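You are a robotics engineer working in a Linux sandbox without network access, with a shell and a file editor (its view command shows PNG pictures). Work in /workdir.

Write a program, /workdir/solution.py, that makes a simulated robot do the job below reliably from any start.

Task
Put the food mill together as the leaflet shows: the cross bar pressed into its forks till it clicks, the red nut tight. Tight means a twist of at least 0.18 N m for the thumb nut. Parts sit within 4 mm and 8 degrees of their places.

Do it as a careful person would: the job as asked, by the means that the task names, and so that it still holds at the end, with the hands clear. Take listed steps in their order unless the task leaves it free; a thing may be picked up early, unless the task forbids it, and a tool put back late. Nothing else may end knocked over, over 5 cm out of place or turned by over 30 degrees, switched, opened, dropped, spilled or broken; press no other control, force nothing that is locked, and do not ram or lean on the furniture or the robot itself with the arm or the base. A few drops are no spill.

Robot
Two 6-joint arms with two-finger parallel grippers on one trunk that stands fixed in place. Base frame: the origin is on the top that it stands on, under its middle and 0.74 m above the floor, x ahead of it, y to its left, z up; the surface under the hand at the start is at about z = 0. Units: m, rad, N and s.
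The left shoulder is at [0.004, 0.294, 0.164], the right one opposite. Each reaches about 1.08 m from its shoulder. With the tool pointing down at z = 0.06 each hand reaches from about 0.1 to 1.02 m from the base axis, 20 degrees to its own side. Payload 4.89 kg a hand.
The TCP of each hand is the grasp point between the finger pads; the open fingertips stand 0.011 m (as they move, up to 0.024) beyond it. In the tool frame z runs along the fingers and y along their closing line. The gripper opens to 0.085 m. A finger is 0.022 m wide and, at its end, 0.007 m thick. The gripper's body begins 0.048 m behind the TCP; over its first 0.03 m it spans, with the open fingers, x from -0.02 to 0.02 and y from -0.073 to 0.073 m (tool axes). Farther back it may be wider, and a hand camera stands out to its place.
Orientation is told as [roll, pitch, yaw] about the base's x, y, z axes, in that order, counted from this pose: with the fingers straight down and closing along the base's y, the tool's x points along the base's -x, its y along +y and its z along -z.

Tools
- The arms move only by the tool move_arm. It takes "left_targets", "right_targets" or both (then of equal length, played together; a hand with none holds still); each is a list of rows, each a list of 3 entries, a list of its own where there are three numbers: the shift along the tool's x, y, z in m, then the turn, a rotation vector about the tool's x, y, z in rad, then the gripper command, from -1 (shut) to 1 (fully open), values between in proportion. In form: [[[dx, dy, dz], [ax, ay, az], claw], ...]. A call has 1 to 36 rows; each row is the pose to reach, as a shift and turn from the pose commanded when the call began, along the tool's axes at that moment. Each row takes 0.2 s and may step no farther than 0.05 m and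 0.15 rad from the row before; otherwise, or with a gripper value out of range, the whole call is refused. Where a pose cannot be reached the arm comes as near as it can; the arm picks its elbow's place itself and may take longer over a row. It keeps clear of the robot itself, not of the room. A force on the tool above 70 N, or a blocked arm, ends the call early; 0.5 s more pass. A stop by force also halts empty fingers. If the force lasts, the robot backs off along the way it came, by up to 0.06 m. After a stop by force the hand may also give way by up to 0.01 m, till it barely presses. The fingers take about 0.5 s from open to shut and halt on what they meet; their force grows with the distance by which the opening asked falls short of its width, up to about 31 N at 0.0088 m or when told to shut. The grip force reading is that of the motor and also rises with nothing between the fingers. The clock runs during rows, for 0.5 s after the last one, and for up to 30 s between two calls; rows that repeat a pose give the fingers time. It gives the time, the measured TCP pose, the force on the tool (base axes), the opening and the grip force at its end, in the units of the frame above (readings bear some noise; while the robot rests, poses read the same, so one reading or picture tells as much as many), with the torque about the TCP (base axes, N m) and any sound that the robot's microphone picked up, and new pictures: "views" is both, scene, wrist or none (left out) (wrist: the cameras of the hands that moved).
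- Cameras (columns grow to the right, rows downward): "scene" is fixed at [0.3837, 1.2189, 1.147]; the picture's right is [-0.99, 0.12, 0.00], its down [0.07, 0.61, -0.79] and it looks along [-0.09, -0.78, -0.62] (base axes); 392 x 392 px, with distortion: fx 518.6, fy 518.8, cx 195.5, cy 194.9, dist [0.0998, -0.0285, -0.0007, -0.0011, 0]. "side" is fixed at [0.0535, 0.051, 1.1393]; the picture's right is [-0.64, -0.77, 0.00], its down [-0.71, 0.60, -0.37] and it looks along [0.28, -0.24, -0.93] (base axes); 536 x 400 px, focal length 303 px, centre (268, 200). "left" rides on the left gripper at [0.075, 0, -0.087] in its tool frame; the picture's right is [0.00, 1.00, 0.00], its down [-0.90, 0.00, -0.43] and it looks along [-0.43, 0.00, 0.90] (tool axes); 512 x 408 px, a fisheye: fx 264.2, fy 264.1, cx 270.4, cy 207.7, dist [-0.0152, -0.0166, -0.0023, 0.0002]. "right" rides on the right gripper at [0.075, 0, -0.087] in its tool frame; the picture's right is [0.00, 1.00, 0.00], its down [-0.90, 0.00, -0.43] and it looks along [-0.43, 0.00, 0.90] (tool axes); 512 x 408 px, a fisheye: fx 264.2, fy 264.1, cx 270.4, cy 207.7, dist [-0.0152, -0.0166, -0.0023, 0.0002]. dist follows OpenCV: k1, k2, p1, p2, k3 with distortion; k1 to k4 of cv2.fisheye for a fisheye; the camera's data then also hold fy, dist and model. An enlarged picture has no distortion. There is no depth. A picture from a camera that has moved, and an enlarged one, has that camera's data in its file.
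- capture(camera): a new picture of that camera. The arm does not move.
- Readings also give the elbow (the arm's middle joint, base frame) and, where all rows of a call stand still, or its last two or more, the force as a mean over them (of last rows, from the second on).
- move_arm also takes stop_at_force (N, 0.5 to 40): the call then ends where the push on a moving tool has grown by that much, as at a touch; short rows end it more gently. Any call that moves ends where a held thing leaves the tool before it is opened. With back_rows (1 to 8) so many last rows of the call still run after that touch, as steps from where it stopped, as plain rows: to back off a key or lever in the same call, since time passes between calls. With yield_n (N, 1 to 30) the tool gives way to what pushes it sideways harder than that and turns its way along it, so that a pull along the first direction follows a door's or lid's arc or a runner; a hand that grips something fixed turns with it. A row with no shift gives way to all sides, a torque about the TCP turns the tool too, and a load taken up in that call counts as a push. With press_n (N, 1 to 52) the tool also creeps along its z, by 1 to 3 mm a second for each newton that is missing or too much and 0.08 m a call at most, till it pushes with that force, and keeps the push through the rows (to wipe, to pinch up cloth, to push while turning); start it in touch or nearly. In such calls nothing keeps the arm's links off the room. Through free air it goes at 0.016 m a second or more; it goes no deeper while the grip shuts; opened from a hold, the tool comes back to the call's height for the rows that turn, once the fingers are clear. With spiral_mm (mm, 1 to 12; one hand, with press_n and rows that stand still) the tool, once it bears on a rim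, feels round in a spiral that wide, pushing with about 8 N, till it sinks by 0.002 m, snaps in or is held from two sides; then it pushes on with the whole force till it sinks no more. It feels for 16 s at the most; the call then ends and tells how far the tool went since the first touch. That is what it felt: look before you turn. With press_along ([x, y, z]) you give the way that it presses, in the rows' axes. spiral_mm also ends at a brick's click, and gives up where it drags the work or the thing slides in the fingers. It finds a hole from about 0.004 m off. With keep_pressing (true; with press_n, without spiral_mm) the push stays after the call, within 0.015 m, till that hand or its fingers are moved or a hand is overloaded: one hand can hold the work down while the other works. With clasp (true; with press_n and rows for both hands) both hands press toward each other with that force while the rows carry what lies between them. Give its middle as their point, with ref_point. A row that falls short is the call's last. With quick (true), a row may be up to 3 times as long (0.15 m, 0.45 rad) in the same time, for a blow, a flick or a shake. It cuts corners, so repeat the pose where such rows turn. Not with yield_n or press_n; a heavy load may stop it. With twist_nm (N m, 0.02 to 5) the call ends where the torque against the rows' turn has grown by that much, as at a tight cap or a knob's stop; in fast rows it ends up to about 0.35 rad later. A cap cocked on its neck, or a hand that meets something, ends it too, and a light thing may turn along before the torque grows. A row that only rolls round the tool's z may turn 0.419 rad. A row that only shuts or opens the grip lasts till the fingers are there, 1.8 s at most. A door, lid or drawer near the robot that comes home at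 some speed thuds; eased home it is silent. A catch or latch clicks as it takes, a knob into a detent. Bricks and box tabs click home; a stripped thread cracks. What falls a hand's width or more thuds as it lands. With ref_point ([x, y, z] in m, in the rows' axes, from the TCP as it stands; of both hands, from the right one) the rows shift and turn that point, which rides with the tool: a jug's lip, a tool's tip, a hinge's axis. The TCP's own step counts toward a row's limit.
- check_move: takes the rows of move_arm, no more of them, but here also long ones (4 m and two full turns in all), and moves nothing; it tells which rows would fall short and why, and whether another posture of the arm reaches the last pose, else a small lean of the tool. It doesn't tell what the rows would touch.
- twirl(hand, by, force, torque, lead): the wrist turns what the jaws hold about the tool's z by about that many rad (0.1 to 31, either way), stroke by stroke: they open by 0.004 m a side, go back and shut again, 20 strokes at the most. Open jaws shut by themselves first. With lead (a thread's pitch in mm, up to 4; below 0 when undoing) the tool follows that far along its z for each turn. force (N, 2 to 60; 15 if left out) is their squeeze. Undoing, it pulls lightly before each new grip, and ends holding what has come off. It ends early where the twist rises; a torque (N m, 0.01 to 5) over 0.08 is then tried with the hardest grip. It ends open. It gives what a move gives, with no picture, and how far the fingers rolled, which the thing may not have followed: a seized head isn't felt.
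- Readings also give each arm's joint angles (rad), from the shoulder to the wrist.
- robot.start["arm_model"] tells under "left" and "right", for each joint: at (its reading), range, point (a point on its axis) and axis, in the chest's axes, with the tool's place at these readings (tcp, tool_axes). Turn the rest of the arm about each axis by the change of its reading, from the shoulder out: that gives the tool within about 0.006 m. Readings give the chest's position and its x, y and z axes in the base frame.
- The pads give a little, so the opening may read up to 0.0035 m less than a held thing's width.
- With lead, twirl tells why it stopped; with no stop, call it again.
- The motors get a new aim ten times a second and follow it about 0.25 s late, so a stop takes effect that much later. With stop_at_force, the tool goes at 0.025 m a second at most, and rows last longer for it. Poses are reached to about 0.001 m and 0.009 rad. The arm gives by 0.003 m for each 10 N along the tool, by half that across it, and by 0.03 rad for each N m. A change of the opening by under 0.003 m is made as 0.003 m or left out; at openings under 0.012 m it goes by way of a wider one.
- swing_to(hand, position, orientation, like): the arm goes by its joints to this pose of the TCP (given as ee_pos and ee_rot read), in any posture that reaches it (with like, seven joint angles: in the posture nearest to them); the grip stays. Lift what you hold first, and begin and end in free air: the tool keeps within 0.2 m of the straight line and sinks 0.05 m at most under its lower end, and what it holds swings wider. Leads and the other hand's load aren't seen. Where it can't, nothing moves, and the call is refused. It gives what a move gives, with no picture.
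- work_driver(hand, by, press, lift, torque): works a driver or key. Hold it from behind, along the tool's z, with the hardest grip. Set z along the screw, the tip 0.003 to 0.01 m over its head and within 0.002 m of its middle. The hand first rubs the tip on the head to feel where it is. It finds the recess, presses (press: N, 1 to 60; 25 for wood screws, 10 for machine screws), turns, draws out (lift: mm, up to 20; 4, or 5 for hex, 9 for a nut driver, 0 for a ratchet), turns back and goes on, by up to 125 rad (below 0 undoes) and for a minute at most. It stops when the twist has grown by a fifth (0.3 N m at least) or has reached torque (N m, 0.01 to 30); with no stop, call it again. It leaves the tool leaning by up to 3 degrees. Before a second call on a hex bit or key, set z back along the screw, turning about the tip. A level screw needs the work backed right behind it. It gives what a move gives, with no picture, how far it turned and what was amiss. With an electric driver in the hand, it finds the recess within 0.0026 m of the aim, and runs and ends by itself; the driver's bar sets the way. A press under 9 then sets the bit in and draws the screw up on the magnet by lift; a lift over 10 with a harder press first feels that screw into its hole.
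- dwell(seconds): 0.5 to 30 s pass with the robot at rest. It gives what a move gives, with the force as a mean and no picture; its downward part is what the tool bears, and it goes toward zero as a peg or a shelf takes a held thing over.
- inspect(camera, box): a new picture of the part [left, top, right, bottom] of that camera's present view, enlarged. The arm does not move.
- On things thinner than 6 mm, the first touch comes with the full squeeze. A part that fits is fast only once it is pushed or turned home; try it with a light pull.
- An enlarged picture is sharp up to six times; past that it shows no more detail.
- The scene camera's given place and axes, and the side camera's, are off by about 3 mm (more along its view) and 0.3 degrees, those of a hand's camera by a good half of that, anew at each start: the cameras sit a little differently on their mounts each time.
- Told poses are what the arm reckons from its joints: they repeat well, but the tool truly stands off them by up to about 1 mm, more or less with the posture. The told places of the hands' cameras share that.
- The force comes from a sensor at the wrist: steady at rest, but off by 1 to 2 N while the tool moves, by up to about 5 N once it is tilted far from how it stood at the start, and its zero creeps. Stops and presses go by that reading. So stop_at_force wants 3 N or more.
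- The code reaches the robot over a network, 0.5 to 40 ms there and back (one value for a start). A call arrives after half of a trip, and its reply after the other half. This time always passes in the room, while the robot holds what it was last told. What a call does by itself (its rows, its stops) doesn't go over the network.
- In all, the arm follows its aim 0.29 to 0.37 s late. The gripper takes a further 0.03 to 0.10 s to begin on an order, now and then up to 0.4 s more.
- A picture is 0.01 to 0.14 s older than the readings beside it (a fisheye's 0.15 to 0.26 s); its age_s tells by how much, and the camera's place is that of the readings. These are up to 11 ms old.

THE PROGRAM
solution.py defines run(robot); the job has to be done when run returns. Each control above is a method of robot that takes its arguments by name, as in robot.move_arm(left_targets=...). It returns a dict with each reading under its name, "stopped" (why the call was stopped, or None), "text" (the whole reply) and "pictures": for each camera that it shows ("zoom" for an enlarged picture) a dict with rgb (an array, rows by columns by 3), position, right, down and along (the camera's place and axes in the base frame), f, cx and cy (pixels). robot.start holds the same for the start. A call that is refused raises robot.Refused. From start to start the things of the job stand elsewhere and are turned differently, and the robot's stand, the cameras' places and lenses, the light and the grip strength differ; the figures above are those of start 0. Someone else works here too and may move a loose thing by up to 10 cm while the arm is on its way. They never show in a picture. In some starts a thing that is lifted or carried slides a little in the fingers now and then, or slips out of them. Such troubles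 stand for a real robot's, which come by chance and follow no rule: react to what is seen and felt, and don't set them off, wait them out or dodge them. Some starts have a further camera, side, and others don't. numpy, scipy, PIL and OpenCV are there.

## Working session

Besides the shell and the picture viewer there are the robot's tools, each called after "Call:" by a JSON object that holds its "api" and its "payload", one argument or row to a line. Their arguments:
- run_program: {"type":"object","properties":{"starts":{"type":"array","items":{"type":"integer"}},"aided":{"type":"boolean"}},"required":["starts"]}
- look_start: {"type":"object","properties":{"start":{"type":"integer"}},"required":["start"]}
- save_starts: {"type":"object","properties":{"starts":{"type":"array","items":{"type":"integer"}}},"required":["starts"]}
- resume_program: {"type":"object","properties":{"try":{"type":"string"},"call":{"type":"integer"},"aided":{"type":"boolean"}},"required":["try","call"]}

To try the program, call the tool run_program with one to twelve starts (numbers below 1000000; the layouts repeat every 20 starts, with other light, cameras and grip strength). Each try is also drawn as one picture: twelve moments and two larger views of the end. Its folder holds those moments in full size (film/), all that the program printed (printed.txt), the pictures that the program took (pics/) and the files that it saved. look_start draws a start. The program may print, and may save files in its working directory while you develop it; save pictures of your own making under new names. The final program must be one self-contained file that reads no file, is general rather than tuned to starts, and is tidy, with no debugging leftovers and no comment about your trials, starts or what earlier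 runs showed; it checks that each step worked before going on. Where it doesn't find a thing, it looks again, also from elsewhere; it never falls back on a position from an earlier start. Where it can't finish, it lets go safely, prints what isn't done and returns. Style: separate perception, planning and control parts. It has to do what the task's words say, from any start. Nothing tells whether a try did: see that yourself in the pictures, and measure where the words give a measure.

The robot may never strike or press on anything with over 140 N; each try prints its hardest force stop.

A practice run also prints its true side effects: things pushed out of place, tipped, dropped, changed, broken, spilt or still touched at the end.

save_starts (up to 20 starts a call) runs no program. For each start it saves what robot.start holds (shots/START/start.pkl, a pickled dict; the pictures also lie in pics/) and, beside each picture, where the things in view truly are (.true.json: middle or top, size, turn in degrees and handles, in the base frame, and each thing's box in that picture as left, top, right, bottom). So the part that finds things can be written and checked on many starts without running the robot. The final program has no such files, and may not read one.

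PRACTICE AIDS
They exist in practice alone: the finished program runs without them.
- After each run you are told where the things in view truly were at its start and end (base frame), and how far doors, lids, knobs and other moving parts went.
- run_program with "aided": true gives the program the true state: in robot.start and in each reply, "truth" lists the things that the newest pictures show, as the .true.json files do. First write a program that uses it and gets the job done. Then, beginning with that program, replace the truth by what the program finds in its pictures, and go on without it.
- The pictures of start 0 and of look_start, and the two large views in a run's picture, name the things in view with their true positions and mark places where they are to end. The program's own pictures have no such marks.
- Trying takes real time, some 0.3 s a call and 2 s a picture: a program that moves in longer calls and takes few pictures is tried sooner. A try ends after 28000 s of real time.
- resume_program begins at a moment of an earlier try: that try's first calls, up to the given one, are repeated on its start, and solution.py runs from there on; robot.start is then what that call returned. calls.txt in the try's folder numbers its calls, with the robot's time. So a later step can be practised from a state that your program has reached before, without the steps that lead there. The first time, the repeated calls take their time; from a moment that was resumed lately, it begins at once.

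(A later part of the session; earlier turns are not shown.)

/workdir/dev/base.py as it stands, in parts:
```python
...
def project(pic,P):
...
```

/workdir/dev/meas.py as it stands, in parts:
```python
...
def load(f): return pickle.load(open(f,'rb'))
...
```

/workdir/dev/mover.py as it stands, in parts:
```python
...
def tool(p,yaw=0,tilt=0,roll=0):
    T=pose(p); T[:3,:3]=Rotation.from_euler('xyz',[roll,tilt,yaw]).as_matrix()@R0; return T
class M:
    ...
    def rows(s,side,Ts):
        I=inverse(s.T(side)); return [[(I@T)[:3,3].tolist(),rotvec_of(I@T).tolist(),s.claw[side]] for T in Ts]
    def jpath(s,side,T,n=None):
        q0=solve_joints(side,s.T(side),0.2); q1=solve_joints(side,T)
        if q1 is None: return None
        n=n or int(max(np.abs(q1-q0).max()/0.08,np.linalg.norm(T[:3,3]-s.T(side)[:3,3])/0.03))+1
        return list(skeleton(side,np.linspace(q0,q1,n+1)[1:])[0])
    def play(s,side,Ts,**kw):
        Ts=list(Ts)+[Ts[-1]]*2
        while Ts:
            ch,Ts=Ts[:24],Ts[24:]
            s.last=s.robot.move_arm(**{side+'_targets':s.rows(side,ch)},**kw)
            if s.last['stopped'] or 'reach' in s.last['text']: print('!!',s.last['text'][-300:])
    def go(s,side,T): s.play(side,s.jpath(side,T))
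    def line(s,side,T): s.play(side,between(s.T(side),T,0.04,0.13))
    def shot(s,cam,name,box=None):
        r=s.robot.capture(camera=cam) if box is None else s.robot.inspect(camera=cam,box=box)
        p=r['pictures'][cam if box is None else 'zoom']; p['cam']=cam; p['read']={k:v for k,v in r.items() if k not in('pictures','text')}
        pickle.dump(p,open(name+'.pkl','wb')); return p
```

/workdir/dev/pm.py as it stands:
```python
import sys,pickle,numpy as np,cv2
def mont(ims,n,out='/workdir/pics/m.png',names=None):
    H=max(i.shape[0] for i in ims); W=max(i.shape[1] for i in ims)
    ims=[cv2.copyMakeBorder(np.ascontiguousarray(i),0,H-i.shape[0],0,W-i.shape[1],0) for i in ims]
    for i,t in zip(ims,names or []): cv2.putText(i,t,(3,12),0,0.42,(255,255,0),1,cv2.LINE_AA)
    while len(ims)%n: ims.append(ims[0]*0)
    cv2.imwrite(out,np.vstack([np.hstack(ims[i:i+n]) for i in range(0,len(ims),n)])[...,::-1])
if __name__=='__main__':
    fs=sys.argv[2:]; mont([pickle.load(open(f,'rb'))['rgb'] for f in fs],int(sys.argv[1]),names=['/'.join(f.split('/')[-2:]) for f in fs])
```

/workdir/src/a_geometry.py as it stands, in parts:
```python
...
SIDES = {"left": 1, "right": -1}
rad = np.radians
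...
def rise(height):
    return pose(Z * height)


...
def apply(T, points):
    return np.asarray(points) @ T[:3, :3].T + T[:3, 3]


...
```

Call:
{"api": "run_program", "payload": {
  "starts": [24,25,26,27,28,29,30,31,32,33],
  "aided": true
}}

```text
start 24: the program ran to its end; ended at 30 s after 16 calls; force stops 0; side effects: none; picture: runs/016_start24/film.png
truly, at the start (base frame, m): food mill bowl middle [0.424, 0.041, 0.064], turned -11.0 degrees; sieve disc middle [0.469, -0.352, 0.014], turned -116.0 degrees; paddle middle [0.315, -0.33, 0.056], turned 1.0 degrees; mill crank middle [0.257, 0.123, 0.02], turned 174.0 degrees; cross bar middle [0.266, 0.355, 0.005], turned 143.0 degrees; thumb nut middle [0.259, -0.04, 0.008], turned -91.0 degrees; paddle stand middle [0.485, -0.2, 0.016], turned -90.0 degrees; leaflet middle [0.701, 0.075, 0.133], turned -84.0 degrees
truly, at the end (base frame, m): food mill bowl middle [0.424, 0.041, 0.064], turned -11.0 degrees; sieve disc middle [0.469, -0.352, 0.014], turned -116.0 degrees; paddle middle [0.315, -0.33, 0.056], turned 1.0 degrees; mill crank middle [0.257, 0.123, 0.02], turned 174.0 degrees; cross bar middle [0.266, 0.355, 0.005], turned 143.0 degrees; thumb nut middle [0.259, -0.04, 0.008], turned -91.0 degrees

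start 25: the program ran to its end; ended at 31 s after 16 calls; force stops 0; side effects: none; picture: runs/016_start25/film.png
truly, at the start (base frame, m): food mill bowl middle [0.369, 0.075, 0.064], turned -124.0 degrees; sieve disc middle [0.205, -0.225, 0.014], turned 20.0 degrees; paddle middle [0.427, -0.338, 0.056], turned 3.0 degrees; mill crank middle [0.428, 0.373, 0.02], turned 156.0 degrees; cross bar middle [0.102, 0.053, 0.005], turned -95.0 degrees; thumb nut middle [0.325, -0.2, 0.008], turned -96.0 degrees; leaflet middle [0.674, 0.02, 0.133], turned -90.0 degrees; paddle stand middle [0.435, -0.2, 0.016], turned -90.0 degrees
truly, at the end (base frame, m): food mill bowl middle [0.369, 0.075, 0.064], turned -124.0 degrees; sieve disc middle [0.205, -0.225, 0.014], turned 20.0 degrees; paddle middle [0.427, -0.338, 0.056], turned 3.0 degrees; mill crank middle [0.428, 0.373, 0.02], turned 156.0 degrees; cross bar middle [0.102, 0.053, 0.005], turned -95.0 degrees; thumb nut middle [0.325, -0.2, 0.008], turned -96.0 degrees; paddle stand middle [0.435, -0.2, 0.016], turned -90.0 degrees

start 26: the program ran to its end; ended at 30 s after 16 calls; force stops 0; side effects: none; picture: runs/016_start26/film.png
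truly, at the start (base frame, m): food mill bowl middle [0.328, 0.164, 0.064], turned 3.0 degrees; sieve disc middle [0.13, -0.239, 0.014], turned 120.0 degrees; paddle middle [0.358, -0.323, 0.056], turned -29.0 degrees; mill crank middle [0.268, -0.085, 0.02], turned -145.0 degrees; cross bar middle [0.103, 0.136, 0.005], turned 104.0 degrees; thumb nut middle [0.081, -0.105, 0.008], turned -95.0 degrees; leaflet middle [0.574, 0.02, 0.133], turned -90.0 degrees; paddle stand middle [0.325, -0.227, 0.016], turned -84.0 degrees
truly, at the end (base frame, m): food mill bowl middle [0.328, 0.164, 0.064], turned 3.0 degrees; sieve disc middle [0.13, -0.239, 0.014], turned 120.0 degrees; paddle middle [0.358, -0.323, 0.056], turned -29.0 degrees; mill crank middle [0.268, -0.085, 0.02], turned -145.0 degrees; cross bar middle [0.103, 0.136, 0.005], turned 104.0 degrees; thumb nut middle [0.081, -0.105, 0.008], turned -95.0 degrees; paddle stand middle [0.325, -0.227, 0.016], turned -84.0 degrees

start 27: the program ran to its end; ended at 30 s after 16 calls; force stops 0; side effects: none; picture: runs/016_start27/film.png
truly, at the start (base frame, m): food mill bowl middle [0.25, 0.126, 0.064], turned -92.0 degrees; sieve disc middle [0.313, -0.118, 0.014], turned 101.0 degrees; paddle middle [0.471, -0.288, 0.056], turned 55.0 degrees; mill crank middle [0.522, 0.31, 0.02], turned 177.0 degrees; cross bar middle [0.3, 0.364, 0.005], turned 178.0 degrees; thumb nut middle [0.214, -0.252, 0.008], turned 23.0 degrees; leaflet middle [0.67, 0.098, 0.133], turned -87.0 degrees; paddle stand middle [0.485, -0.15, 0.016], turned -90.0 degrees
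truly, at the end (base frame, m): food mill bowl middle [0.25, 0.126, 0.064], turned -92.0 degrees; sieve disc middle [0.313, -0.118, 0.014], turned 101.0 degrees; paddle middle [0.471, -0.288, 0.056], turned 55.0 degrees; mill crank middle [0.522, 0.31, 0.02], turned 177.0 degrees; cross bar middle [0.3, 0.364, 0.005], turned 178.0 degrees; thumb nut middle [0.214, -0.252, 0.008], turned 23.0 degrees

start 28: the program ran to its end; ended at 30 s after 16 calls; force stops 0; side effects: none; picture: runs/016_start28/film.png
truly, at the start (base frame, m): food mill bowl middle [0.37, 0.036, 0.064], turned 16.0 degrees; sieve disc middle [0.085, -0.152, 0.014], turned 52.0 degrees; paddle middle [0.491, -0.333, 0.056], turned -35.0 degrees; mill crank middle [0.368, 0.266, 0.02], turned 90.0 degrees; cross bar middle [0.152, 0.114, 0.005], turned 65.0 degrees; thumb nut middle [0.227, -0.359, 0.008], turned -157.0 degrees; leaflet middle [0.653, 0.01, 0.133], turned -92.0 degrees; paddle stand middle [0.455, -0.258, 0.016], turned -87.0 degrees
truly, at the end (base frame, m): food mill bowl middle [0.37, 0.036, 0.064], turned 16.0 degrees; sieve disc middle [0.085, -0.152, 0.014], turned 52.0 degrees; paddle middle [0.491, -0.333, 0.056], turned -35.0 degrees; mill crank middle [0.368, 0.266, 0.02], turned 90.0 degrees; cross bar middle [0.152, 0.114, 0.005], turned 65.0 degrees; thumb nut middle [0.227, -0.359, 0.008], turned -157.0 degrees; paddle stand middle [0.455, -0.258, 0.016], turned -87.0 degrees

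start 29: the program ran to its end; ended at 32 s after 16 calls; force stops 0; side effects: none; picture: runs/016_start29/film.png
truly, at the start (base frame, m): food mill bowl middle [0.433, -0.154, 0.064], turned -4.0 degrees; sieve disc middle [0.19, -0.533, 0.014], turned -18.0 degrees; paddle middle [0.455, -0.543, 0.056], turned -82.0 degrees; mill crank middle [0.228, -0.17, 0.02], turned -27.0 degrees; cross bar middle [0.16, 0.114, 0.005], turned -59.0 degrees; thumb nut middle [0.441, -0.593, 0.008], turned 149.0 degrees; leaflet middle [0.679, -0.258, 0.133], turned -90.0 degrees
truly, at the end (base frame, m): food mill bowl middle [0.433, -0.154, 0.064], turned -4.0 degrees; sieve disc middle [0.19, -0.533, 0.014], turned -18.0 degrees; paddle middle [0.455, -0.543, 0.056], turned -82.0 degrees; mill crank middle [0.228, -0.17, 0.02], turned -27.0 degrees; cross bar middle [0.16, 0.114, 0.005], turned -59.0 degrees; thumb nut middle [0.441, -0.593, 0.008], turned 149.0 degrees; paddle stand middle [0.485, -0.4, 0.016], turned -90.0 degrees

start 30: the program ran to its end; ended at 32 s after 16 calls; force stops 0; side effects: none; picture: runs/016_start30/film.png
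truly, at the start (base frame, m): food mill bowl middle [0.403, -0.084, 0.064], turned 138.0 degrees; sieve disc middle [0.27, -0.439, 0.014], turned -115.0 degrees; paddle middle [0.455, -0.518, 0.056], turned -107.0 degrees; mill crank middle [0.465, 0.174, 0.02], turned -84.0 degrees; cross bar middle [0.261, 0.199, 0.005], turned -4.0 degrees; thumb nut middle [0.385, -0.335, 0.008], turned -4.0 degrees; leaflet middle [0.708, -0.134, 0.133], turned -89.0 degrees
truly, at the end (base frame, m): food mill bowl middle [0.403, -0.084, 0.064], turned 138.0 degrees; sieve disc middle [0.27, -0.439, 0.014], turned -115.0 degrees; paddle middle [0.455, -0.518, 0.056], turned -107.0 degrees; mill crank middle [0.465, 0.174, 0.02], turned -84.0 degrees; cross bar middle [0.261, 0.199, 0.005], turned -4.0 degrees; thumb nut middle [0.385, -0.335, 0.008], turned -4.0 degrees; paddle stand middle [0.485, -0.35, 0.016], turned -90.0 degrees

start 31: the program ran to its end; ended at 30 s after 16 calls; force stops 0; side effects: none; picture: runs/016_start31/film.png
truly, at the start (base frame, m): food mill bowl middle [0.418, 0.163, 0.064], turned -12.0 degrees; sieve disc middle [0.251, -0.245, 0.014], turned 8.0 degrees; paddle middle [0.458, -0.25, 0.056], turned -15.0 degrees; mill crank middle [0.24, 0.381, 0.02], turned 107.0 degrees; cross bar middle [0.167, 0.086, 0.005], turned -134.0 degrees; thumb nut middle [0.365, -0.057, 0.008], turned -83.0 degrees; leaflet middle [0.692, 0.133, 0.133], turned -86.0 degrees; paddle stand middle [0.435, -0.152, 0.016], turned -103.0 degrees
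truly, at the end (base frame, m): food mill bowl middle [0.418, 0.163, 0.064], turned -12.0 degrees; sieve disc middle [0.251, -0.245, 0.014], turned 8.0 degrees; paddle middle [0.458, -0.25, 0.056], turned -15.0 degrees; mill crank middle [0.24, 0.381, 0.02], turned 107.0 degrees; cross bar middle [0.167, 0.086, 0.005], turned -134.0 degrees; thumb nut middle [0.365, -0.057, 0.008], turned -83.0 degrees

start 32: the program ran to its end; ended at 30 s after 16 calls; force stops 0; side effects: none; picture: runs/016_start32/film.png
truly, at the start (base frame, m): food mill bowl middle [0.425, 0.18, 0.064], turned -168.0 degrees; sieve disc middle [0.246, -0.094, 0.014], turned -75.0 degrees; paddle middle [0.356, -0.27, 0.056], turned 49.0 degrees; mill crank middle [0.233, 0.371, 0.02], turned -33.0 degrees; cross bar middle [0.185, 0.147, 0.005], turned -105.0 degrees; thumb nut middle [0.525, -0.26, 0.008], turned 133.0 degrees; paddle stand middle [0.485, -0.1, 0.016], turned -90.0 degrees; leaflet middle [0.688, 0.089, 0.133], turned -87.0 degrees
truly, at the end (base frame, m): food mill bowl middle [0.425, 0.18, 0.064], turned -168.0 degrees; sieve disc middle [0.246, -0.094, 0.014], turned -75.0 degrees; paddle middle [0.356, -0.27, 0.056], turned 49.0 degrees; mill crank middle [0.233, 0.371, 0.02], turned -33.0 degrees; cross bar middle [0.185, 0.147, 0.005], turned -105.0 degrees; thumb nut middle [0.525, -0.26, 0.008], turned 133.0 degrees

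start 33: the program ran to its end; ended at 30 s after 16 calls; force stops 0; side effects: none; picture: runs/016_start33/film.png
truly, at the start (base frame, m): food mill bowl middle [0.428, 0.001, 0.064], turned -12.0 degrees; sieve disc middle [0.285, -0.335, 0.014], turned -65.0 degrees; paddle middle [0.496, -0.389, 0.056], turned -42.0 degrees; mill crank middle [0.581, 0.278, 0.02], turned -10.0 degrees; cross bar middle [0.166, 0.167, 0.005], turned -148.0 degrees; thumb nut middle [0.237, -0.114, 0.008], turned 89.0 degrees; paddle stand middle [0.485, -0.25, 0.016], turned -90.0 degrees; leaflet middle [0.695, -0.056, 0.133], turned -91.0 degrees
truly, at the end (base frame, m): food mill bowl middle [0.428, 0.001, 0.064], turned -12.0 degrees; sieve disc middle [0.285, -0.335, 0.014], turned -65.0 degrees; paddle middle [0.496, -0.389, 0.056], turned -42.0 degrees; mill crank middle [0.581, 0.278, 0.02], turned -10.0 degrees; cross bar middle [0.166, 0.167, 0.005], turned -148.0 degrees; thumb nut middle [0.237, -0.114, 0.008], turned 89.0 degrees; paddle stand middle [0.485, -0.25, 0.016], turned -90.0 degrees
```

Call:
{"api": "run_program", "payload": {
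  "starts": [34,35,36,37,38,39,40,41,42,43],
  "aided": true
}}

```text
start 34: the program ran to its end; ended at 31 s after 16 calls; force stops 0; side effects: none; picture: runs/017_start34/film.png
truly, at the start (base frame, m): food mill bowl middle [0.31, 0.013, 0.064], turned -13.0 degrees; sieve disc middle [0.239, -0.311, 0.014], turned -148.0 degrees; paddle middle [0.421, -0.24, 0.07], turned 0.0 degrees; mill crank middle [0.457, 0.309, 0.02], turned 102.0 degrees; cross bar middle [0.097, 0.267, 0.005], turned 28.0 degrees; thumb nut middle [0.411, -0.443, 0.008], turned -154.0 degrees; leaflet middle [0.599, -0.055, 0.133], turned -90.0 degrees; paddle stand middle [0.397, -0.23, 0.016], turned -68.0 degrees
truly, at the end (base frame, m): food mill bowl middle [0.31, 0.013, 0.064], turned -13.0 degrees; sieve disc middle [0.239, -0.311, 0.014], turned -148.0 degrees; paddle middle [0.421, -0.24, 0.07], turned 0.0 degrees; mill crank middle [0.457, 0.309, 0.02], turned 102.0 degrees; cross bar middle [0.097, 0.267, 0.005], turned 28.0 degrees; thumb nut middle [0.411, -0.443, 0.008], turned -154.0 degrees; paddle stand middle [0.397, -0.23, 0.016], turned -68.0 degrees

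start 35: the program ran to its end; ended at 33 s after 16 calls; force stops 0; side effects: none; picture: runs/017_start35/film.png
truly, at the start (base frame, m): food mill bowl middle [0.346, -0.118, 0.064], turned -6.0 degrees; sieve disc middle [0.097, -0.281, 0.014], turned 175.0 degrees; paddle middle [0.391, -0.471, 0.056], turned -48.0 degrees; mill crank middle [0.125, 0.084, 0.02], turned -171.0 degrees; cross bar middle [0.134, 0.222, 0.005], turned -15.0 degrees; thumb nut middle [0.262, -0.386, 0.008], turned 130.0 degrees; leaflet middle [0.602, -0.178, 0.133], turned -93.0 degrees
truly, at the end (base frame, m): food mill bowl middle [0.346, -0.118, 0.064], turned -6.0 degrees; sieve disc middle [0.097, -0.281, 0.014], turned 175.0 degrees; paddle middle [0.391, -0.471, 0.056], turned -48.0 degrees; mill crank middle [0.125, 0.084, 0.02], turned -171.0 degrees; cross bar middle [0.134, 0.222, 0.005], turned -15.0 degrees; thumb nut middle [0.262, -0.386, 0.008], turned 130.0 degrees; paddle stand middle [0.392, -0.37, 0.016], turned -93.0 degrees

start 36: the program ran to its end; ended at 30 s after 16 calls; force stops 0; side effects: none; picture: runs/017_start36/film.png
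truly, at the start (base frame, m): food mill bowl middle [0.376, -0.077, 0.064], turned 2.0 degrees; sieve disc middle [0.216, -0.369, 0.014], turned -169.0 degrees; paddle middle [0.467, -0.431, 0.056], turned -83.0 degrees; mill crank middle [0.365, 0.157, 0.02], turned 142.0 degrees; cross bar middle [0.107, -0.014, 0.005], turned -109.0 degrees; thumb nut middle [0.338, -0.44, 0.008], turned -3.0 degrees; paddle stand middle [0.485, -0.3, 0.016], turned -90.0 degrees; leaflet middle [0.724, -0.19, 0.133], turned -90.0 degrees
truly, at the end (base frame, m): food mill bowl middle [0.376, -0.077, 0.064], turned 2.0 degrees; sieve disc middle [0.216, -0.369, 0.014], turned -169.0 degrees; paddle middle [0.467, -0.431, 0.056], turned -83.0 degrees; mill crank middle [0.365, 0.157, 0.02], turned 142.0 degrees; cross bar middle [0.107, -0.014, 0.005], turned -109.0 degrees; thumb nut middle [0.338, -0.44, 0.008], turned -3.0 degrees; paddle stand middle [0.485, -0.3, 0.016], turned -90.0 degrees

start 37: the program ran to its end; ended at 32 s after 16 calls; force stops 0; side effects: none; picture: runs/017_start37/film.png
truly, at the start (base frame, m): food mill bowl middle [0.432, -0.14, 0.064], turned 1.0 degrees; sieve disc middle [0.196, -0.35, 0.014], turned 103.0 degrees; paddle middle [0.555, -0.503, 0.056], turned 111.0 degrees; mill crank middle [0.094, -0.162, 0.02], turned 134.0 degrees; cross bar middle [0.316, 0.209, 0.005], turned 117.0 degrees; thumb nut middle [0.439, -0.566, 0.008], turned -154.0 degrees; leaflet middle [0.688, -0.075, 0.133], turned -93.0 degrees
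truly, at the end (base frame, m): food mill bowl middle [0.432, -0.14, 0.064], turned 1.0 degrees; sieve disc middle [0.196, -0.35, 0.014], turned 103.0 degrees; paddle middle [0.555, -0.503, 0.056], turned 111.0 degrees; mill crank middle [0.094, -0.162, 0.02], turned 134.0 degrees; cross bar middle [0.316, 0.209, 0.005], turned 117.0 degrees; thumb nut middle [0.439, -0.566, 0.008], turned -154.0 degrees

start 38: the program ran to its end; ended at 32 s after 16 calls; force stops 0; side effects: none; picture: runs/017_start38/film.png
truly, at the start (base frame, m): food mill bowl middle [0.251, 0.094, 0.064], turned 89.0 degrees; sieve disc middle [0.091, -0.153, 0.014], turned 125.0 degrees; paddle middle [0.457, -0.197, 0.056], turned 176.0 degrees; mill crank middle [0.236, 0.348, 0.02], turned -158.0 degrees; cross bar middle [0.278, 0.235, 0.005], turned 0.0 degrees; thumb nut middle [0.235, -0.131, 0.008], turned -31.0 degrees; leaflet middle [0.585, 0.161, 0.133], turned -80.0 degrees; paddle stand middle [0.407, -0.134, 0.016], turned -75.0 degrees
truly, at the end (base frame, m): food mill bowl middle [0.251, 0.094, 0.064], turned 89.0 degrees; sieve disc middle [0.091, -0.153, 0.014], turned 125.0 degrees; paddle middle [0.457, -0.197, 0.056], turned 176.0 degrees; mill crank middle [0.236, 0.348, 0.02], turned -158.0 degrees; cross bar middle [0.278, 0.235, 0.005], turned 0.0 degrees; thumb nut middle [0.235, -0.131, 0.008], turned -31.0 degrees

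start 39: the program ran to its end; ended at 31 s after 16 calls; force stops 0; side effects: none; picture: runs/017_start39/film.png
truly, at the start (base frame, m): food mill bowl middle [0.399, -0.078, 0.064], turned -4.0 degrees; sieve disc middle [0.327, -0.412, 0.014], turned -151.0 degrees; paddle middle [0.562, -0.394, 0.058], turned 102.0 degrees; mill crank middle [0.193, -0.08, 0.02], turned 80.0 degrees; cross bar middle [0.307, 0.217, 0.005], turned 102.0 degrees; thumb nut middle [0.492, -0.52, 0.008], turned 54.0 degrees; leaflet middle [0.667, -0.1, 0.133], turned -88.0 degrees; paddle stand middle [0.483, -0.342, 0.016], turned -85.0 degrees
truly, at the end (base frame, m): food mill bowl middle [0.399, -0.078, 0.064], turned -4.0 degrees; sieve disc middle [0.327, -0.412, 0.014], turned -151.0 degrees; paddle middle [0.562, -0.394, 0.058], turned 102.0 degrees; mill crank middle [0.193, -0.08, 0.02], turned 80.0 degrees; cross bar middle [0.307, 0.217, 0.005], turned 102.0 degrees; thumb nut middle [0.492, -0.52, 0.008], turned 54.0 degrees; paddle stand middle [0.483, -0.342, 0.016], turned -85.0 degrees

start 40: the program ran to its end; ended at 33 s after 16 calls; force stops 0; side effects: none; picture: runs/017_start40/film.png
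truly, at the start (base frame, m): food mill bowl middle [0.364, -0.022, 0.064], turned -3.0 degrees; sieve disc middle [0.112, -0.265, 0.014], turned -116.0 degrees; paddle middle [0.359, -0.376, 0.056], turned 4.0 degrees; mill crank middle [0.349, 0.205, 0.02], turned -127.0 degrees; cross bar middle [0.172, 0.007, 0.005], turned 89.0 degrees; thumb nut middle [0.172, -0.458, 0.008], turned -19.0 degrees; leaflet middle [0.628, -0.069, 0.133], turned -100.0 degrees
truly, at the end (base frame, m): food mill bowl middle [0.364, -0.022, 0.064], turned -3.0 degrees; sieve disc middle [0.112, -0.265, 0.014], turned -116.0 degrees; paddle middle [0.359, -0.376, 0.056], turned 4.0 degrees; mill crank middle [0.349, 0.205, 0.02], turned -127.0 degrees; cross bar middle [0.172, 0.007, 0.005], turned 89.0 degrees; thumb nut middle [0.172, -0.458, 0.008], turned -19.0 degrees; paddle stand middle [0.369, -0.252, 0.016], turned -114.0 degrees

start 41: the program ran to its end; ended at 30 s after 16 calls; force stops 0; side effects: none; picture: runs/017_start41/film.png
truly, at the start (base frame, m): food mill bowl middle [0.397, 0.16, 0.064], turned 3.0 degrees; sieve disc middle [0.258, -0.101, 0.014], turned -100.0 degrees; paddle middle [0.331, -0.266, 0.056], turned 23.0 degrees; mill crank middle [0.405, 0.417, 0.02], turned -3.0 degrees; cross bar middle [0.202, 0.234, 0.005], turned -73.0 degrees; thumb nut middle [0.203, 0.087, 0.008], turned 47.0 degrees; paddle stand middle [0.485, -0.1, 0.016], turned -90.0 degrees; leaflet middle [0.656, 0.236, 0.133], turned -98.0 degrees
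truly, at the end (base frame, m): food mill bowl middle [0.397, 0.16, 0.064], turned 3.0 degrees; sieve disc middle [0.258, -0.101, 0.014], turned -100.0 degrees; paddle middle [0.331, -0.266, 0.056], turned 23.0 degrees; mill crank middle [0.405, 0.417, 0.02], turned -3.0 degrees; cross bar middle [0.202, 0.234, 0.005], turned -73.0 degrees; thumb nut middle [0.203, 0.087, 0.008], turned 47.0 degrees

start 42: the program ran to its end; ended at 34 s after 16 calls; force stops 0; side effects: none; picture: runs/017_start42/film.png
truly, at the start (base frame, m): food mill bowl middle [0.302, -0.134, 0.064], turned -92.0 degrees; sieve disc middle [0.199, -0.406, 0.014], turned -103.0 degrees; paddle middle [0.466, -0.465, 0.056], turned -1.0 degrees; mill crank middle [0.405, 0.082, 0.02], turned -112.0 degrees; cross bar middle [0.263, 0.17, 0.005], turned -82.0 degrees; thumb nut middle [0.509, -0.21, 0.008], turned -68.0 degrees; leaflet middle [0.662, -0.09, 0.133], turned -92.0 degrees
truly, at the end (base frame, m): food mill bowl middle [0.302, -0.134, 0.064], turned -92.0 degrees; sieve disc middle [0.199, -0.406, 0.014], turned -103.0 degrees; paddle middle [0.466, -0.465, 0.056], turned -1.0 degrees; mill crank middle [0.405, 0.082, 0.02], turned -112.0 degrees; cross bar middle [0.263, 0.17, 0.005], turned -82.0 degrees; thumb nut middle [0.509, -0.21, 0.008], turned -68.0 degrees; paddle stand middle [0.435, -0.35, 0.016], turned -90.0 degrees

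start 43: the program ran to its end; ended at 31 s after 16 calls; force stops 0; side effects: none; picture: runs/017_start43/film.png
truly, at the start (base frame, m): food mill bowl middle [0.336, 0.085, 0.064], turned -12.0 degrees; sieve disc middle [0.08, -0.188, 0.014], turned 29.0 degrees; paddle middle [0.376, -0.294, 0.056], turned 5.0 degrees; mill crank middle [0.148, 0.099, 0.02], turned 9.0 degrees; cross bar middle [0.397, 0.316, 0.005], turned 176.0 degrees; thumb nut middle [0.242, -0.449, 0.008], turned -68.0 degrees; leaflet middle [0.604, 0.044, 0.133], turned -86.0 degrees; paddle stand middle [0.319, -0.213, 0.016], turned -98.0 degrees
truly, at the end (base frame, m): food mill bowl middle [0.336, 0.085, 0.064], turned -12.0 degrees; sieve disc middle [0.08, -0.188, 0.014], turned 29.0 degrees; paddle middle [0.376, -0.294, 0.056], turned 5.0 degrees; mill crank middle [0.148, 0.099, 0.02], turned 9.0 degrees; cross bar middle [0.397, 0.316, 0.005], turned 176.0 degrees; thumb nut middle [0.242, -0.449, 0.008], turned -68.0 degrees; paddle stand middle [0.319, -0.213, 0.016], turned -98.0 degrees
```

```bash
cd /workdir; cat src/a_geometry.py src/d1_kinematics.py dev/mover.py > solution.py; cat >> solution.py <<'E'
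def run(robot):
    m=M(robot); rng=np.random.default_rng(0)
    for side,s in SIDES.items():
        T=m.T(side); m.line(side,rise(0.42-T[2,3])@T); m.go(side,tool([0.36,s*0.34,0.42]))
    # side views of the left hand
    m.go('right',tool([0.3,-0.12,0.36],rad(90),rad(-64)))
    for k,(y,w) in enumerate([(0,1),(90,1),(0,-0.3),(90,-1),(-90,-1)]):
        m.claw['left']=w; m.go('left',tool([0.3,0.2,0.33],rad(y))); m.play('left',[m.T('left')]*3); m.shot('right','hand%d'%k,[150,20,390,260])
    m.go('right',tool([0.36,-0.34,0.42]))
    out=[]
    for w in (-1,0.0):
        m.claw['left']=w; m.go('left',tool([0.36,0.34,0.32])); m.play('left',[m.T('left')]*3)
        while len(out)<(150 if w<0 else 300):
            b=rad(rng.uniform(-110,40)); d=rng.uniform(0.11,0.24); z=rng.choice([0.027,0.027,0.1,0.2])
            T=tool([0.06+d*np.cos(b),0.42+d*np.sin(b),z],rad(rng.uniform(-180,180)),rad(rng.choice([0,0,15,30,45])))
            T=tool(T[:3,3],b+rad(rng.uniform(-100,100))+np.pi*(k:=rng.integers(2)),rad(rng.choice([0,15,30,45]))*(1 if k else -1)*-1) if rng.random()<0.8 else T
            Ts=m.jpath('left',T,30)
            if Ts is None: continue
            try: r=robot.check_move(left_targets=m.rows('left',Ts))
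            except robot.Refused as e: print(e); continue
            out.append((w,Ts,r['text']))
    pickle.dump(out,open('checks.pkl','wb'))
    print(r.keys()); print(set(o[2][:400] for o in out[:12]))
E
```

```text
(no output)
```

Call:
{"api": "run_program", "payload": {
  "starts": [4],
  "aided": true
}}

```text
start 4: the program ran to its end; ended at 72 s after 328 calls; force stops 0; side effects: none; picture: runs/018_start4/film.png
truly, at the start (base frame, m): food mill bowl middle [0.424, 0.041, 0.064], turned -11.0 degrees; sieve disc middle [0.469, -0.352, 0.014], turned -116.0 degrees; paddle middle [0.315, -0.33, 0.056], turned 1.0 degrees; mill crank middle [0.257, 0.123, 0.02], turned 174.0 degrees; cross bar middle [0.266, 0.355, 0.005], turned 143.0 degrees; thumb nut middle [0.259, -0.04, 0.008], turned -91.0 degrees; paddle stand middle [0.485, -0.2, 0.016], turned -90.0 degrees; leaflet middle [0.701, 0.075, 0.133], turned -84.0 degrees
truly, at the end (base frame, m): food mill bowl middle [0.424, 0.041, 0.064], turned -11.0 degrees; sieve disc middle [0.469, -0.352, 0.014], turned -116.0 degrees; paddle middle [0.315, -0.33, 0.056], turned 1.0 degrees; mill crank middle [0.257, 0.123, 0.02], turned 174.0 degrees; cross bar middle [0.266, 0.355, 0.005], turned 143.0 degrees; thumb nut middle [0.259, -0.04, 0.008], turned -91.0 degrees
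dict_keys(['stopped', 'text', 'every row is in reach', 'truth', 'pictures'])
{'every row is in reach', "left hand would fall short: row 30 (row 30: the arm would meet the robot's body; short by 0.004 m and 0.052 rad; no clear posture reaches the last pose from here; it does with the tool turned by [-0.175, 0.192, 0.052] rad about the base axes)", "left hand would fall short: row 30 (row 30: the arm would meet the robot's body; short by 0.002 m and 0.07 rad; no clear posture reaches the last pose from here; it does with the tool turned by [0.017, 0.192, -0.192] rad about the base axes)", "left hand would fall short: row 30 (row 30: the arm would meet the robot's body; short by 0.005 m and 0.035 rad; no clear posture reaches the last pose from here; it does with the tool turned by [-0.192, 0.175, -0.052] rad about the base axes)"}
```

```bash
cd /workdir; python dev/pm.py 3 runs/018_start4/hand[0-4].pkl; python - <<'E'
import pickle,re,collections
o=pickle.load(open('/workdir/runs/018_start4/checks.pkl','rb'))
print(collections.Counter(re.sub(r'[-\d.]+','#',t)[:130] for _,_,t in o).most_common(12))
E
```

```text
[('every row is in reach', 199), ("left hand would fall short: row # (row #: the arm would meet the robot's body; short by # m and # rad; no clear posture reaches th", 18), ("left hand would fall short: row #, # (row #: the arm would meet the robot's body; short by # m and # rad; no clear posture reaches", 13), ("left hand would fall short: row #, #, #, #, # (row #: the arm would meet the robot's body; short by # m and # rad; no clear postur", 9), ("left hand would fall short: row #, #, # (row #: the arm would meet the robot's body; short by # m and # rad; no clear posture reac", 8), ("left hand would fall short: row #, #, #, #, #, #, # (row #: the arm would meet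 the robot's body; short by # m and # rad; no clear ", 8), ("left hand would fall short: row # (row #: the arm would meet the robot's body; short by # m and # rad; another posture of the arm ", 7), ("left hand would fall short: row #, #, #, #, #, # (row #: the arm would meet the robot's body; short by # m and # rad; no clear pos", 7), ("left hand would fall short: row #, #, #, # (row #: the arm would meet the robot's body; short by # m and # rad; no clear posture r", 7), ("left hand would fall short: row #, #, #, #, #, #, #, # (row #: the arm would meet the robot's body; short by # m and # rad; no cle", 6), ("left hand would fall short: row #, #, #, #, #, #, #, #, #, #, # (row #: the arm would meet the robot's body; short by # m and # ra", 3), ("left hand would fall short: row #, #, #, #, #, #, #, #, #, #, #, #, # (row #: the arm would meet the robot's body; short by # m an", 3)]
```

View /workdir/pics/m.png

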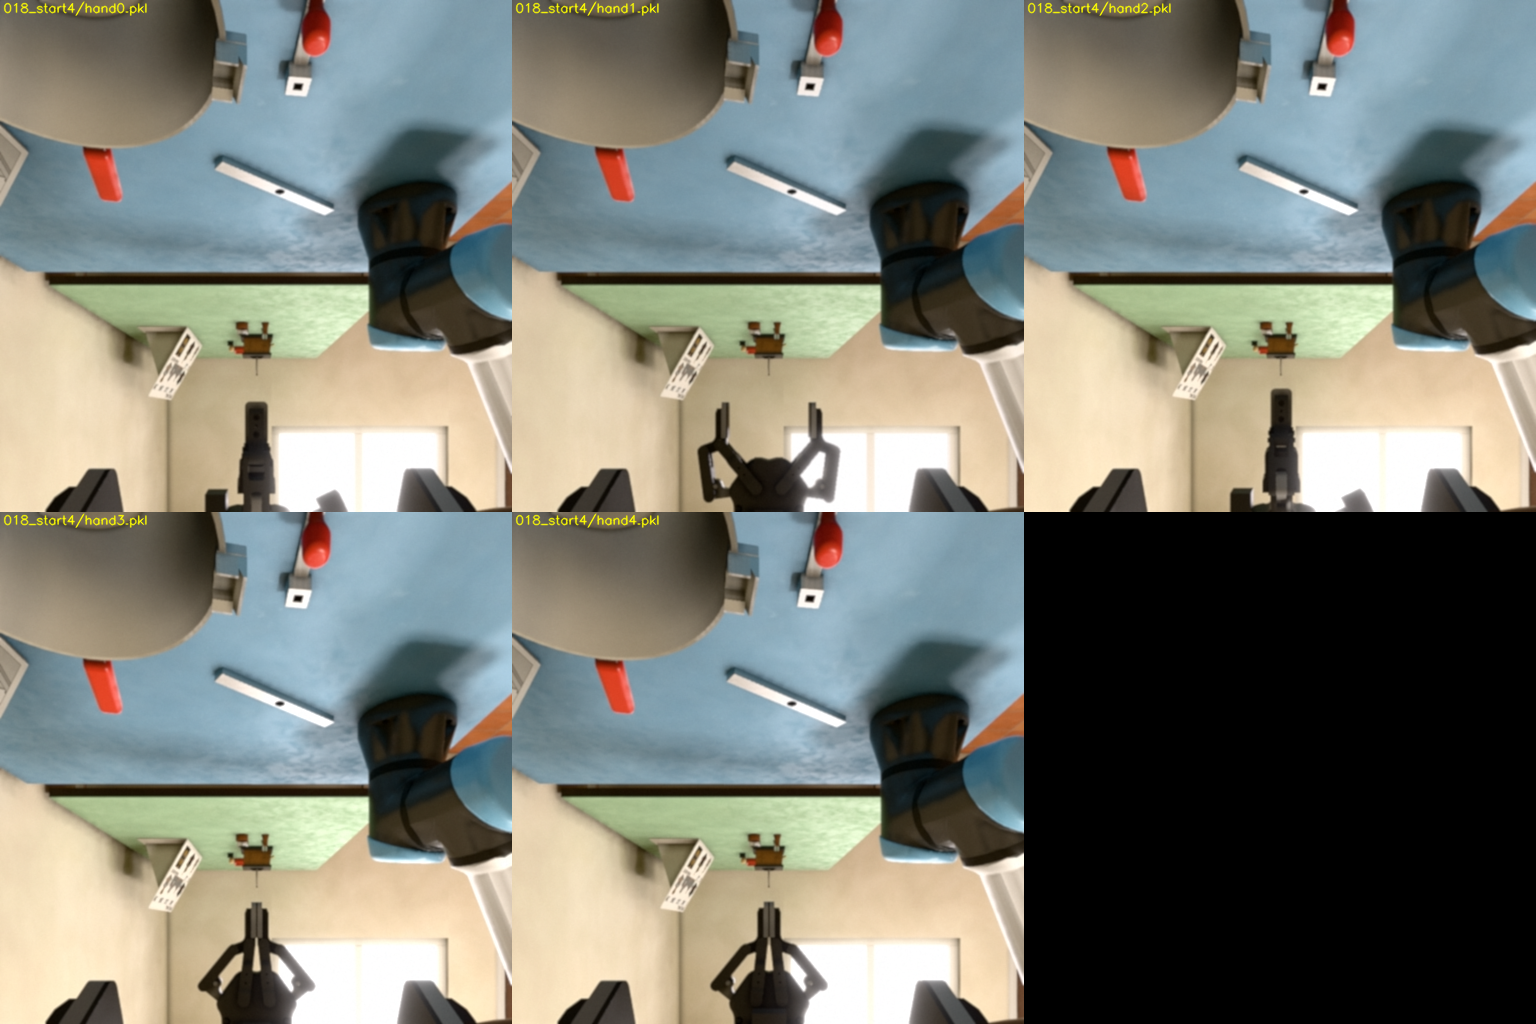

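```bash
cd /workdir; cat src/a_geometry.py src/d1_kinematics.py dev/mover.py > solution.py; cat >> solution.py <<'E'
def run(robot):
    m=M(robot); rng=np.random.default_rng(0)
    for side,s in SIDES.items():
        T=m.T(side); m.line(side,rise(0.42-T[2,3])@T); m.go(side,tool([0.36,s*0.34,0.42]))
    m.go('right',tool([0.3,-0.2,0.42],rad(90),rad(-64)))
    for k,(y,w) in enumerate([(0,1),(90,1),(0,-0.3),(90,-0.3),(90,-1),(-90,0.2)]):
        m.claw['left']=w; m.go('left',tool([0.3,0.22,0.24],rad(y))); m.play('left',[m.T('left')]*3); m.shot('right','hand%d'%k,[180,90,360,270])
E
```

```text
(no output)
```

Call:
{"api": "run_program", "payload": {
  "starts": [4],
  "aided": true
}}

```text
start 4: the program ran to its end; ended at 54 s after 25 calls; force stops 0; side effects: none; picture: runs/019_start4/film.png
truly, at the start (base frame, m): food mill bowl middle [0.424, 0.041, 0.064], turned -11.0 degrees; sieve disc middle [0.469, -0.352, 0.014], turned -116.0 degrees; paddle middle [0.315, -0.33, 0.056], turned 1.0 degrees; mill crank middle [0.257, 0.123, 0.02], turned 174.0 degrees; cross bar middle [0.266, 0.355, 0.005], turned 143.0 degrees; thumb nut middle [0.259, -0.04, 0.008], turned -91.0 degrees; paddle stand middle [0.485, -0.2, 0.016], turned -90.0 degrees; leaflet middle [0.701, 0.075, 0.133], turned -84.0 degrees
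truly, at the end (base frame, m): food mill bowl middle [0.424, 0.041, 0.064], turned -11.0 degrees; sieve disc middle [0.469, -0.352, 0.014], turned -116.0 degrees; paddle middle [0.315, -0.33, 0.056], turned 1.0 degrees; mill crank middle [0.257, 0.123, 0.02], turned 174.0 degrees; cross bar middle [0.266, 0.355, 0.005], turned 143.0 degrees; thumb nut middle [0.259, -0.04, 0.008], turned -91.0 degrees; leaflet middle [0.701, 0.075, 0.133], turned -84.0 degrees
```

```bash
cd /workdir; cat > dev/h1.py <<'E'
import sys; sys.path.insert(0,'/workdir/dev')
from base import project; from pm import mont
for f in ('src/a_geometry.py','src/d1_kinematics.py','dev/mover.py'): exec(open('/workdir/'+f).read())
ims=[]
for k in range(6):
    p=pickle.load(open(f'/workdir/runs/019_start4/hand{k}.pkl','rb')); r=p['read']; e=r['left_ee_rot']; T=tool(r['left_ee_pos'],e[2],e[1],e[0])
    ax=X if k in(0,2) else Y; s=0.0004
    u,v=np.meshgrid(np.arange(-0.12,0.12,s),np.arange(-0.22,0.04,s)); P=apply(T,u[...,None]*ax+v[...,None]*Z).reshape(-1,3)
    uv=project(p,P).reshape(u.shape+(2,)).astype(np.float32); im=cv2.remap(p['rgb'],uv[...,0],uv[...,1],cv2.INTER_CUBIC); im=(255*(im/255.)**0.6).astype(np.uint8)
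    for a in np.arange(-0.12,0.12,0.02): cv2.line(im,(round((a+0.12)/s),0),(round((a+0.12)/s),999),(0,200,255) if abs(a)>1e-6 else (255,0,0),1)
    for a in np.arange(-0.22,0.04,0.02): cv2.line(im,(0,round((a+0.22)/s)),(999,round((a+0.22)/s)),(0,200,255) if abs(a)>1e-6 else (255,0,0),1)
    ims.append(im); print(r['left_opening'])
mont(ims,3)
E
python dev/h1.py
```

```text
Traceback (most recent call last):
  File "/workdir/dev/h1.py", line 6, in <module>
    p=pickle.load(open(f'/workdir/runs/019_start4/hand{k}.pkl','rb')); r=p['read']; e=r['left_ee_rot']; T=tool(r['left_ee_pos'],e[2],e[1],e[0])
                                                                                      ~^^^^^^^^^^^^^^^
KeyError: 'left_ee_rot'
```

View /workdir/pics/m.png

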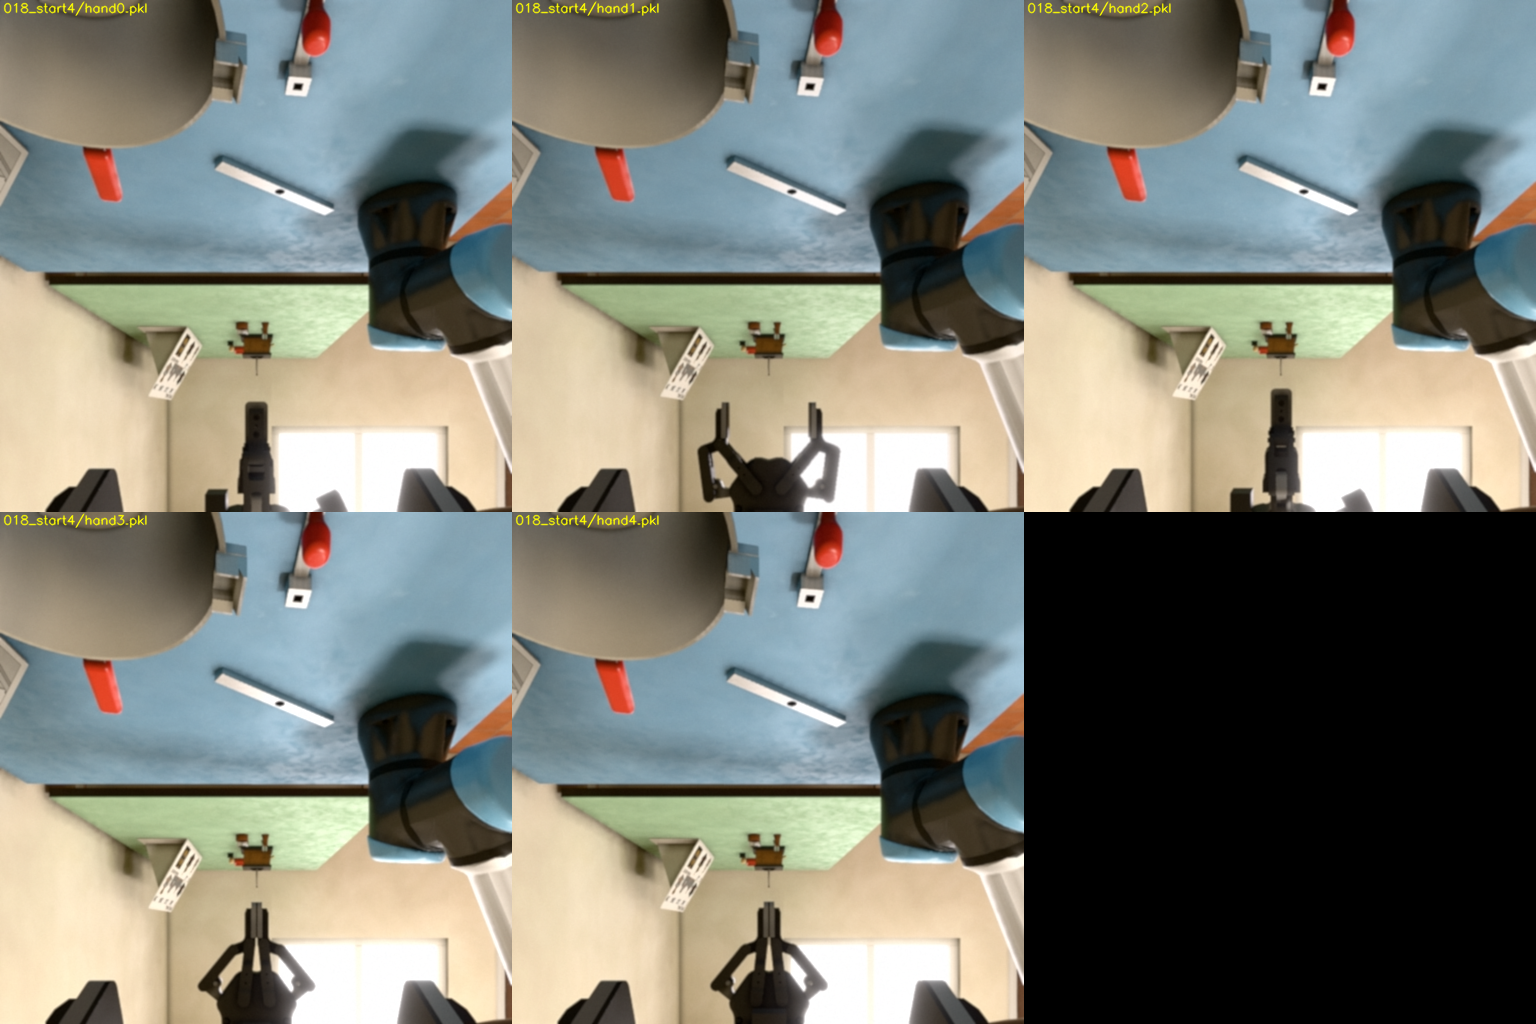

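```bash
cd /workdir; sed -i "s/r=p\['read'\]; e=.*/T=tool([0.3,0.22,0.24],rad([0,90,0,90,90,-90][k]))/; s/; print(r\['left_opening'\])//" dev/h1.py; python dev/h1.py
```

```text
(no output)
```

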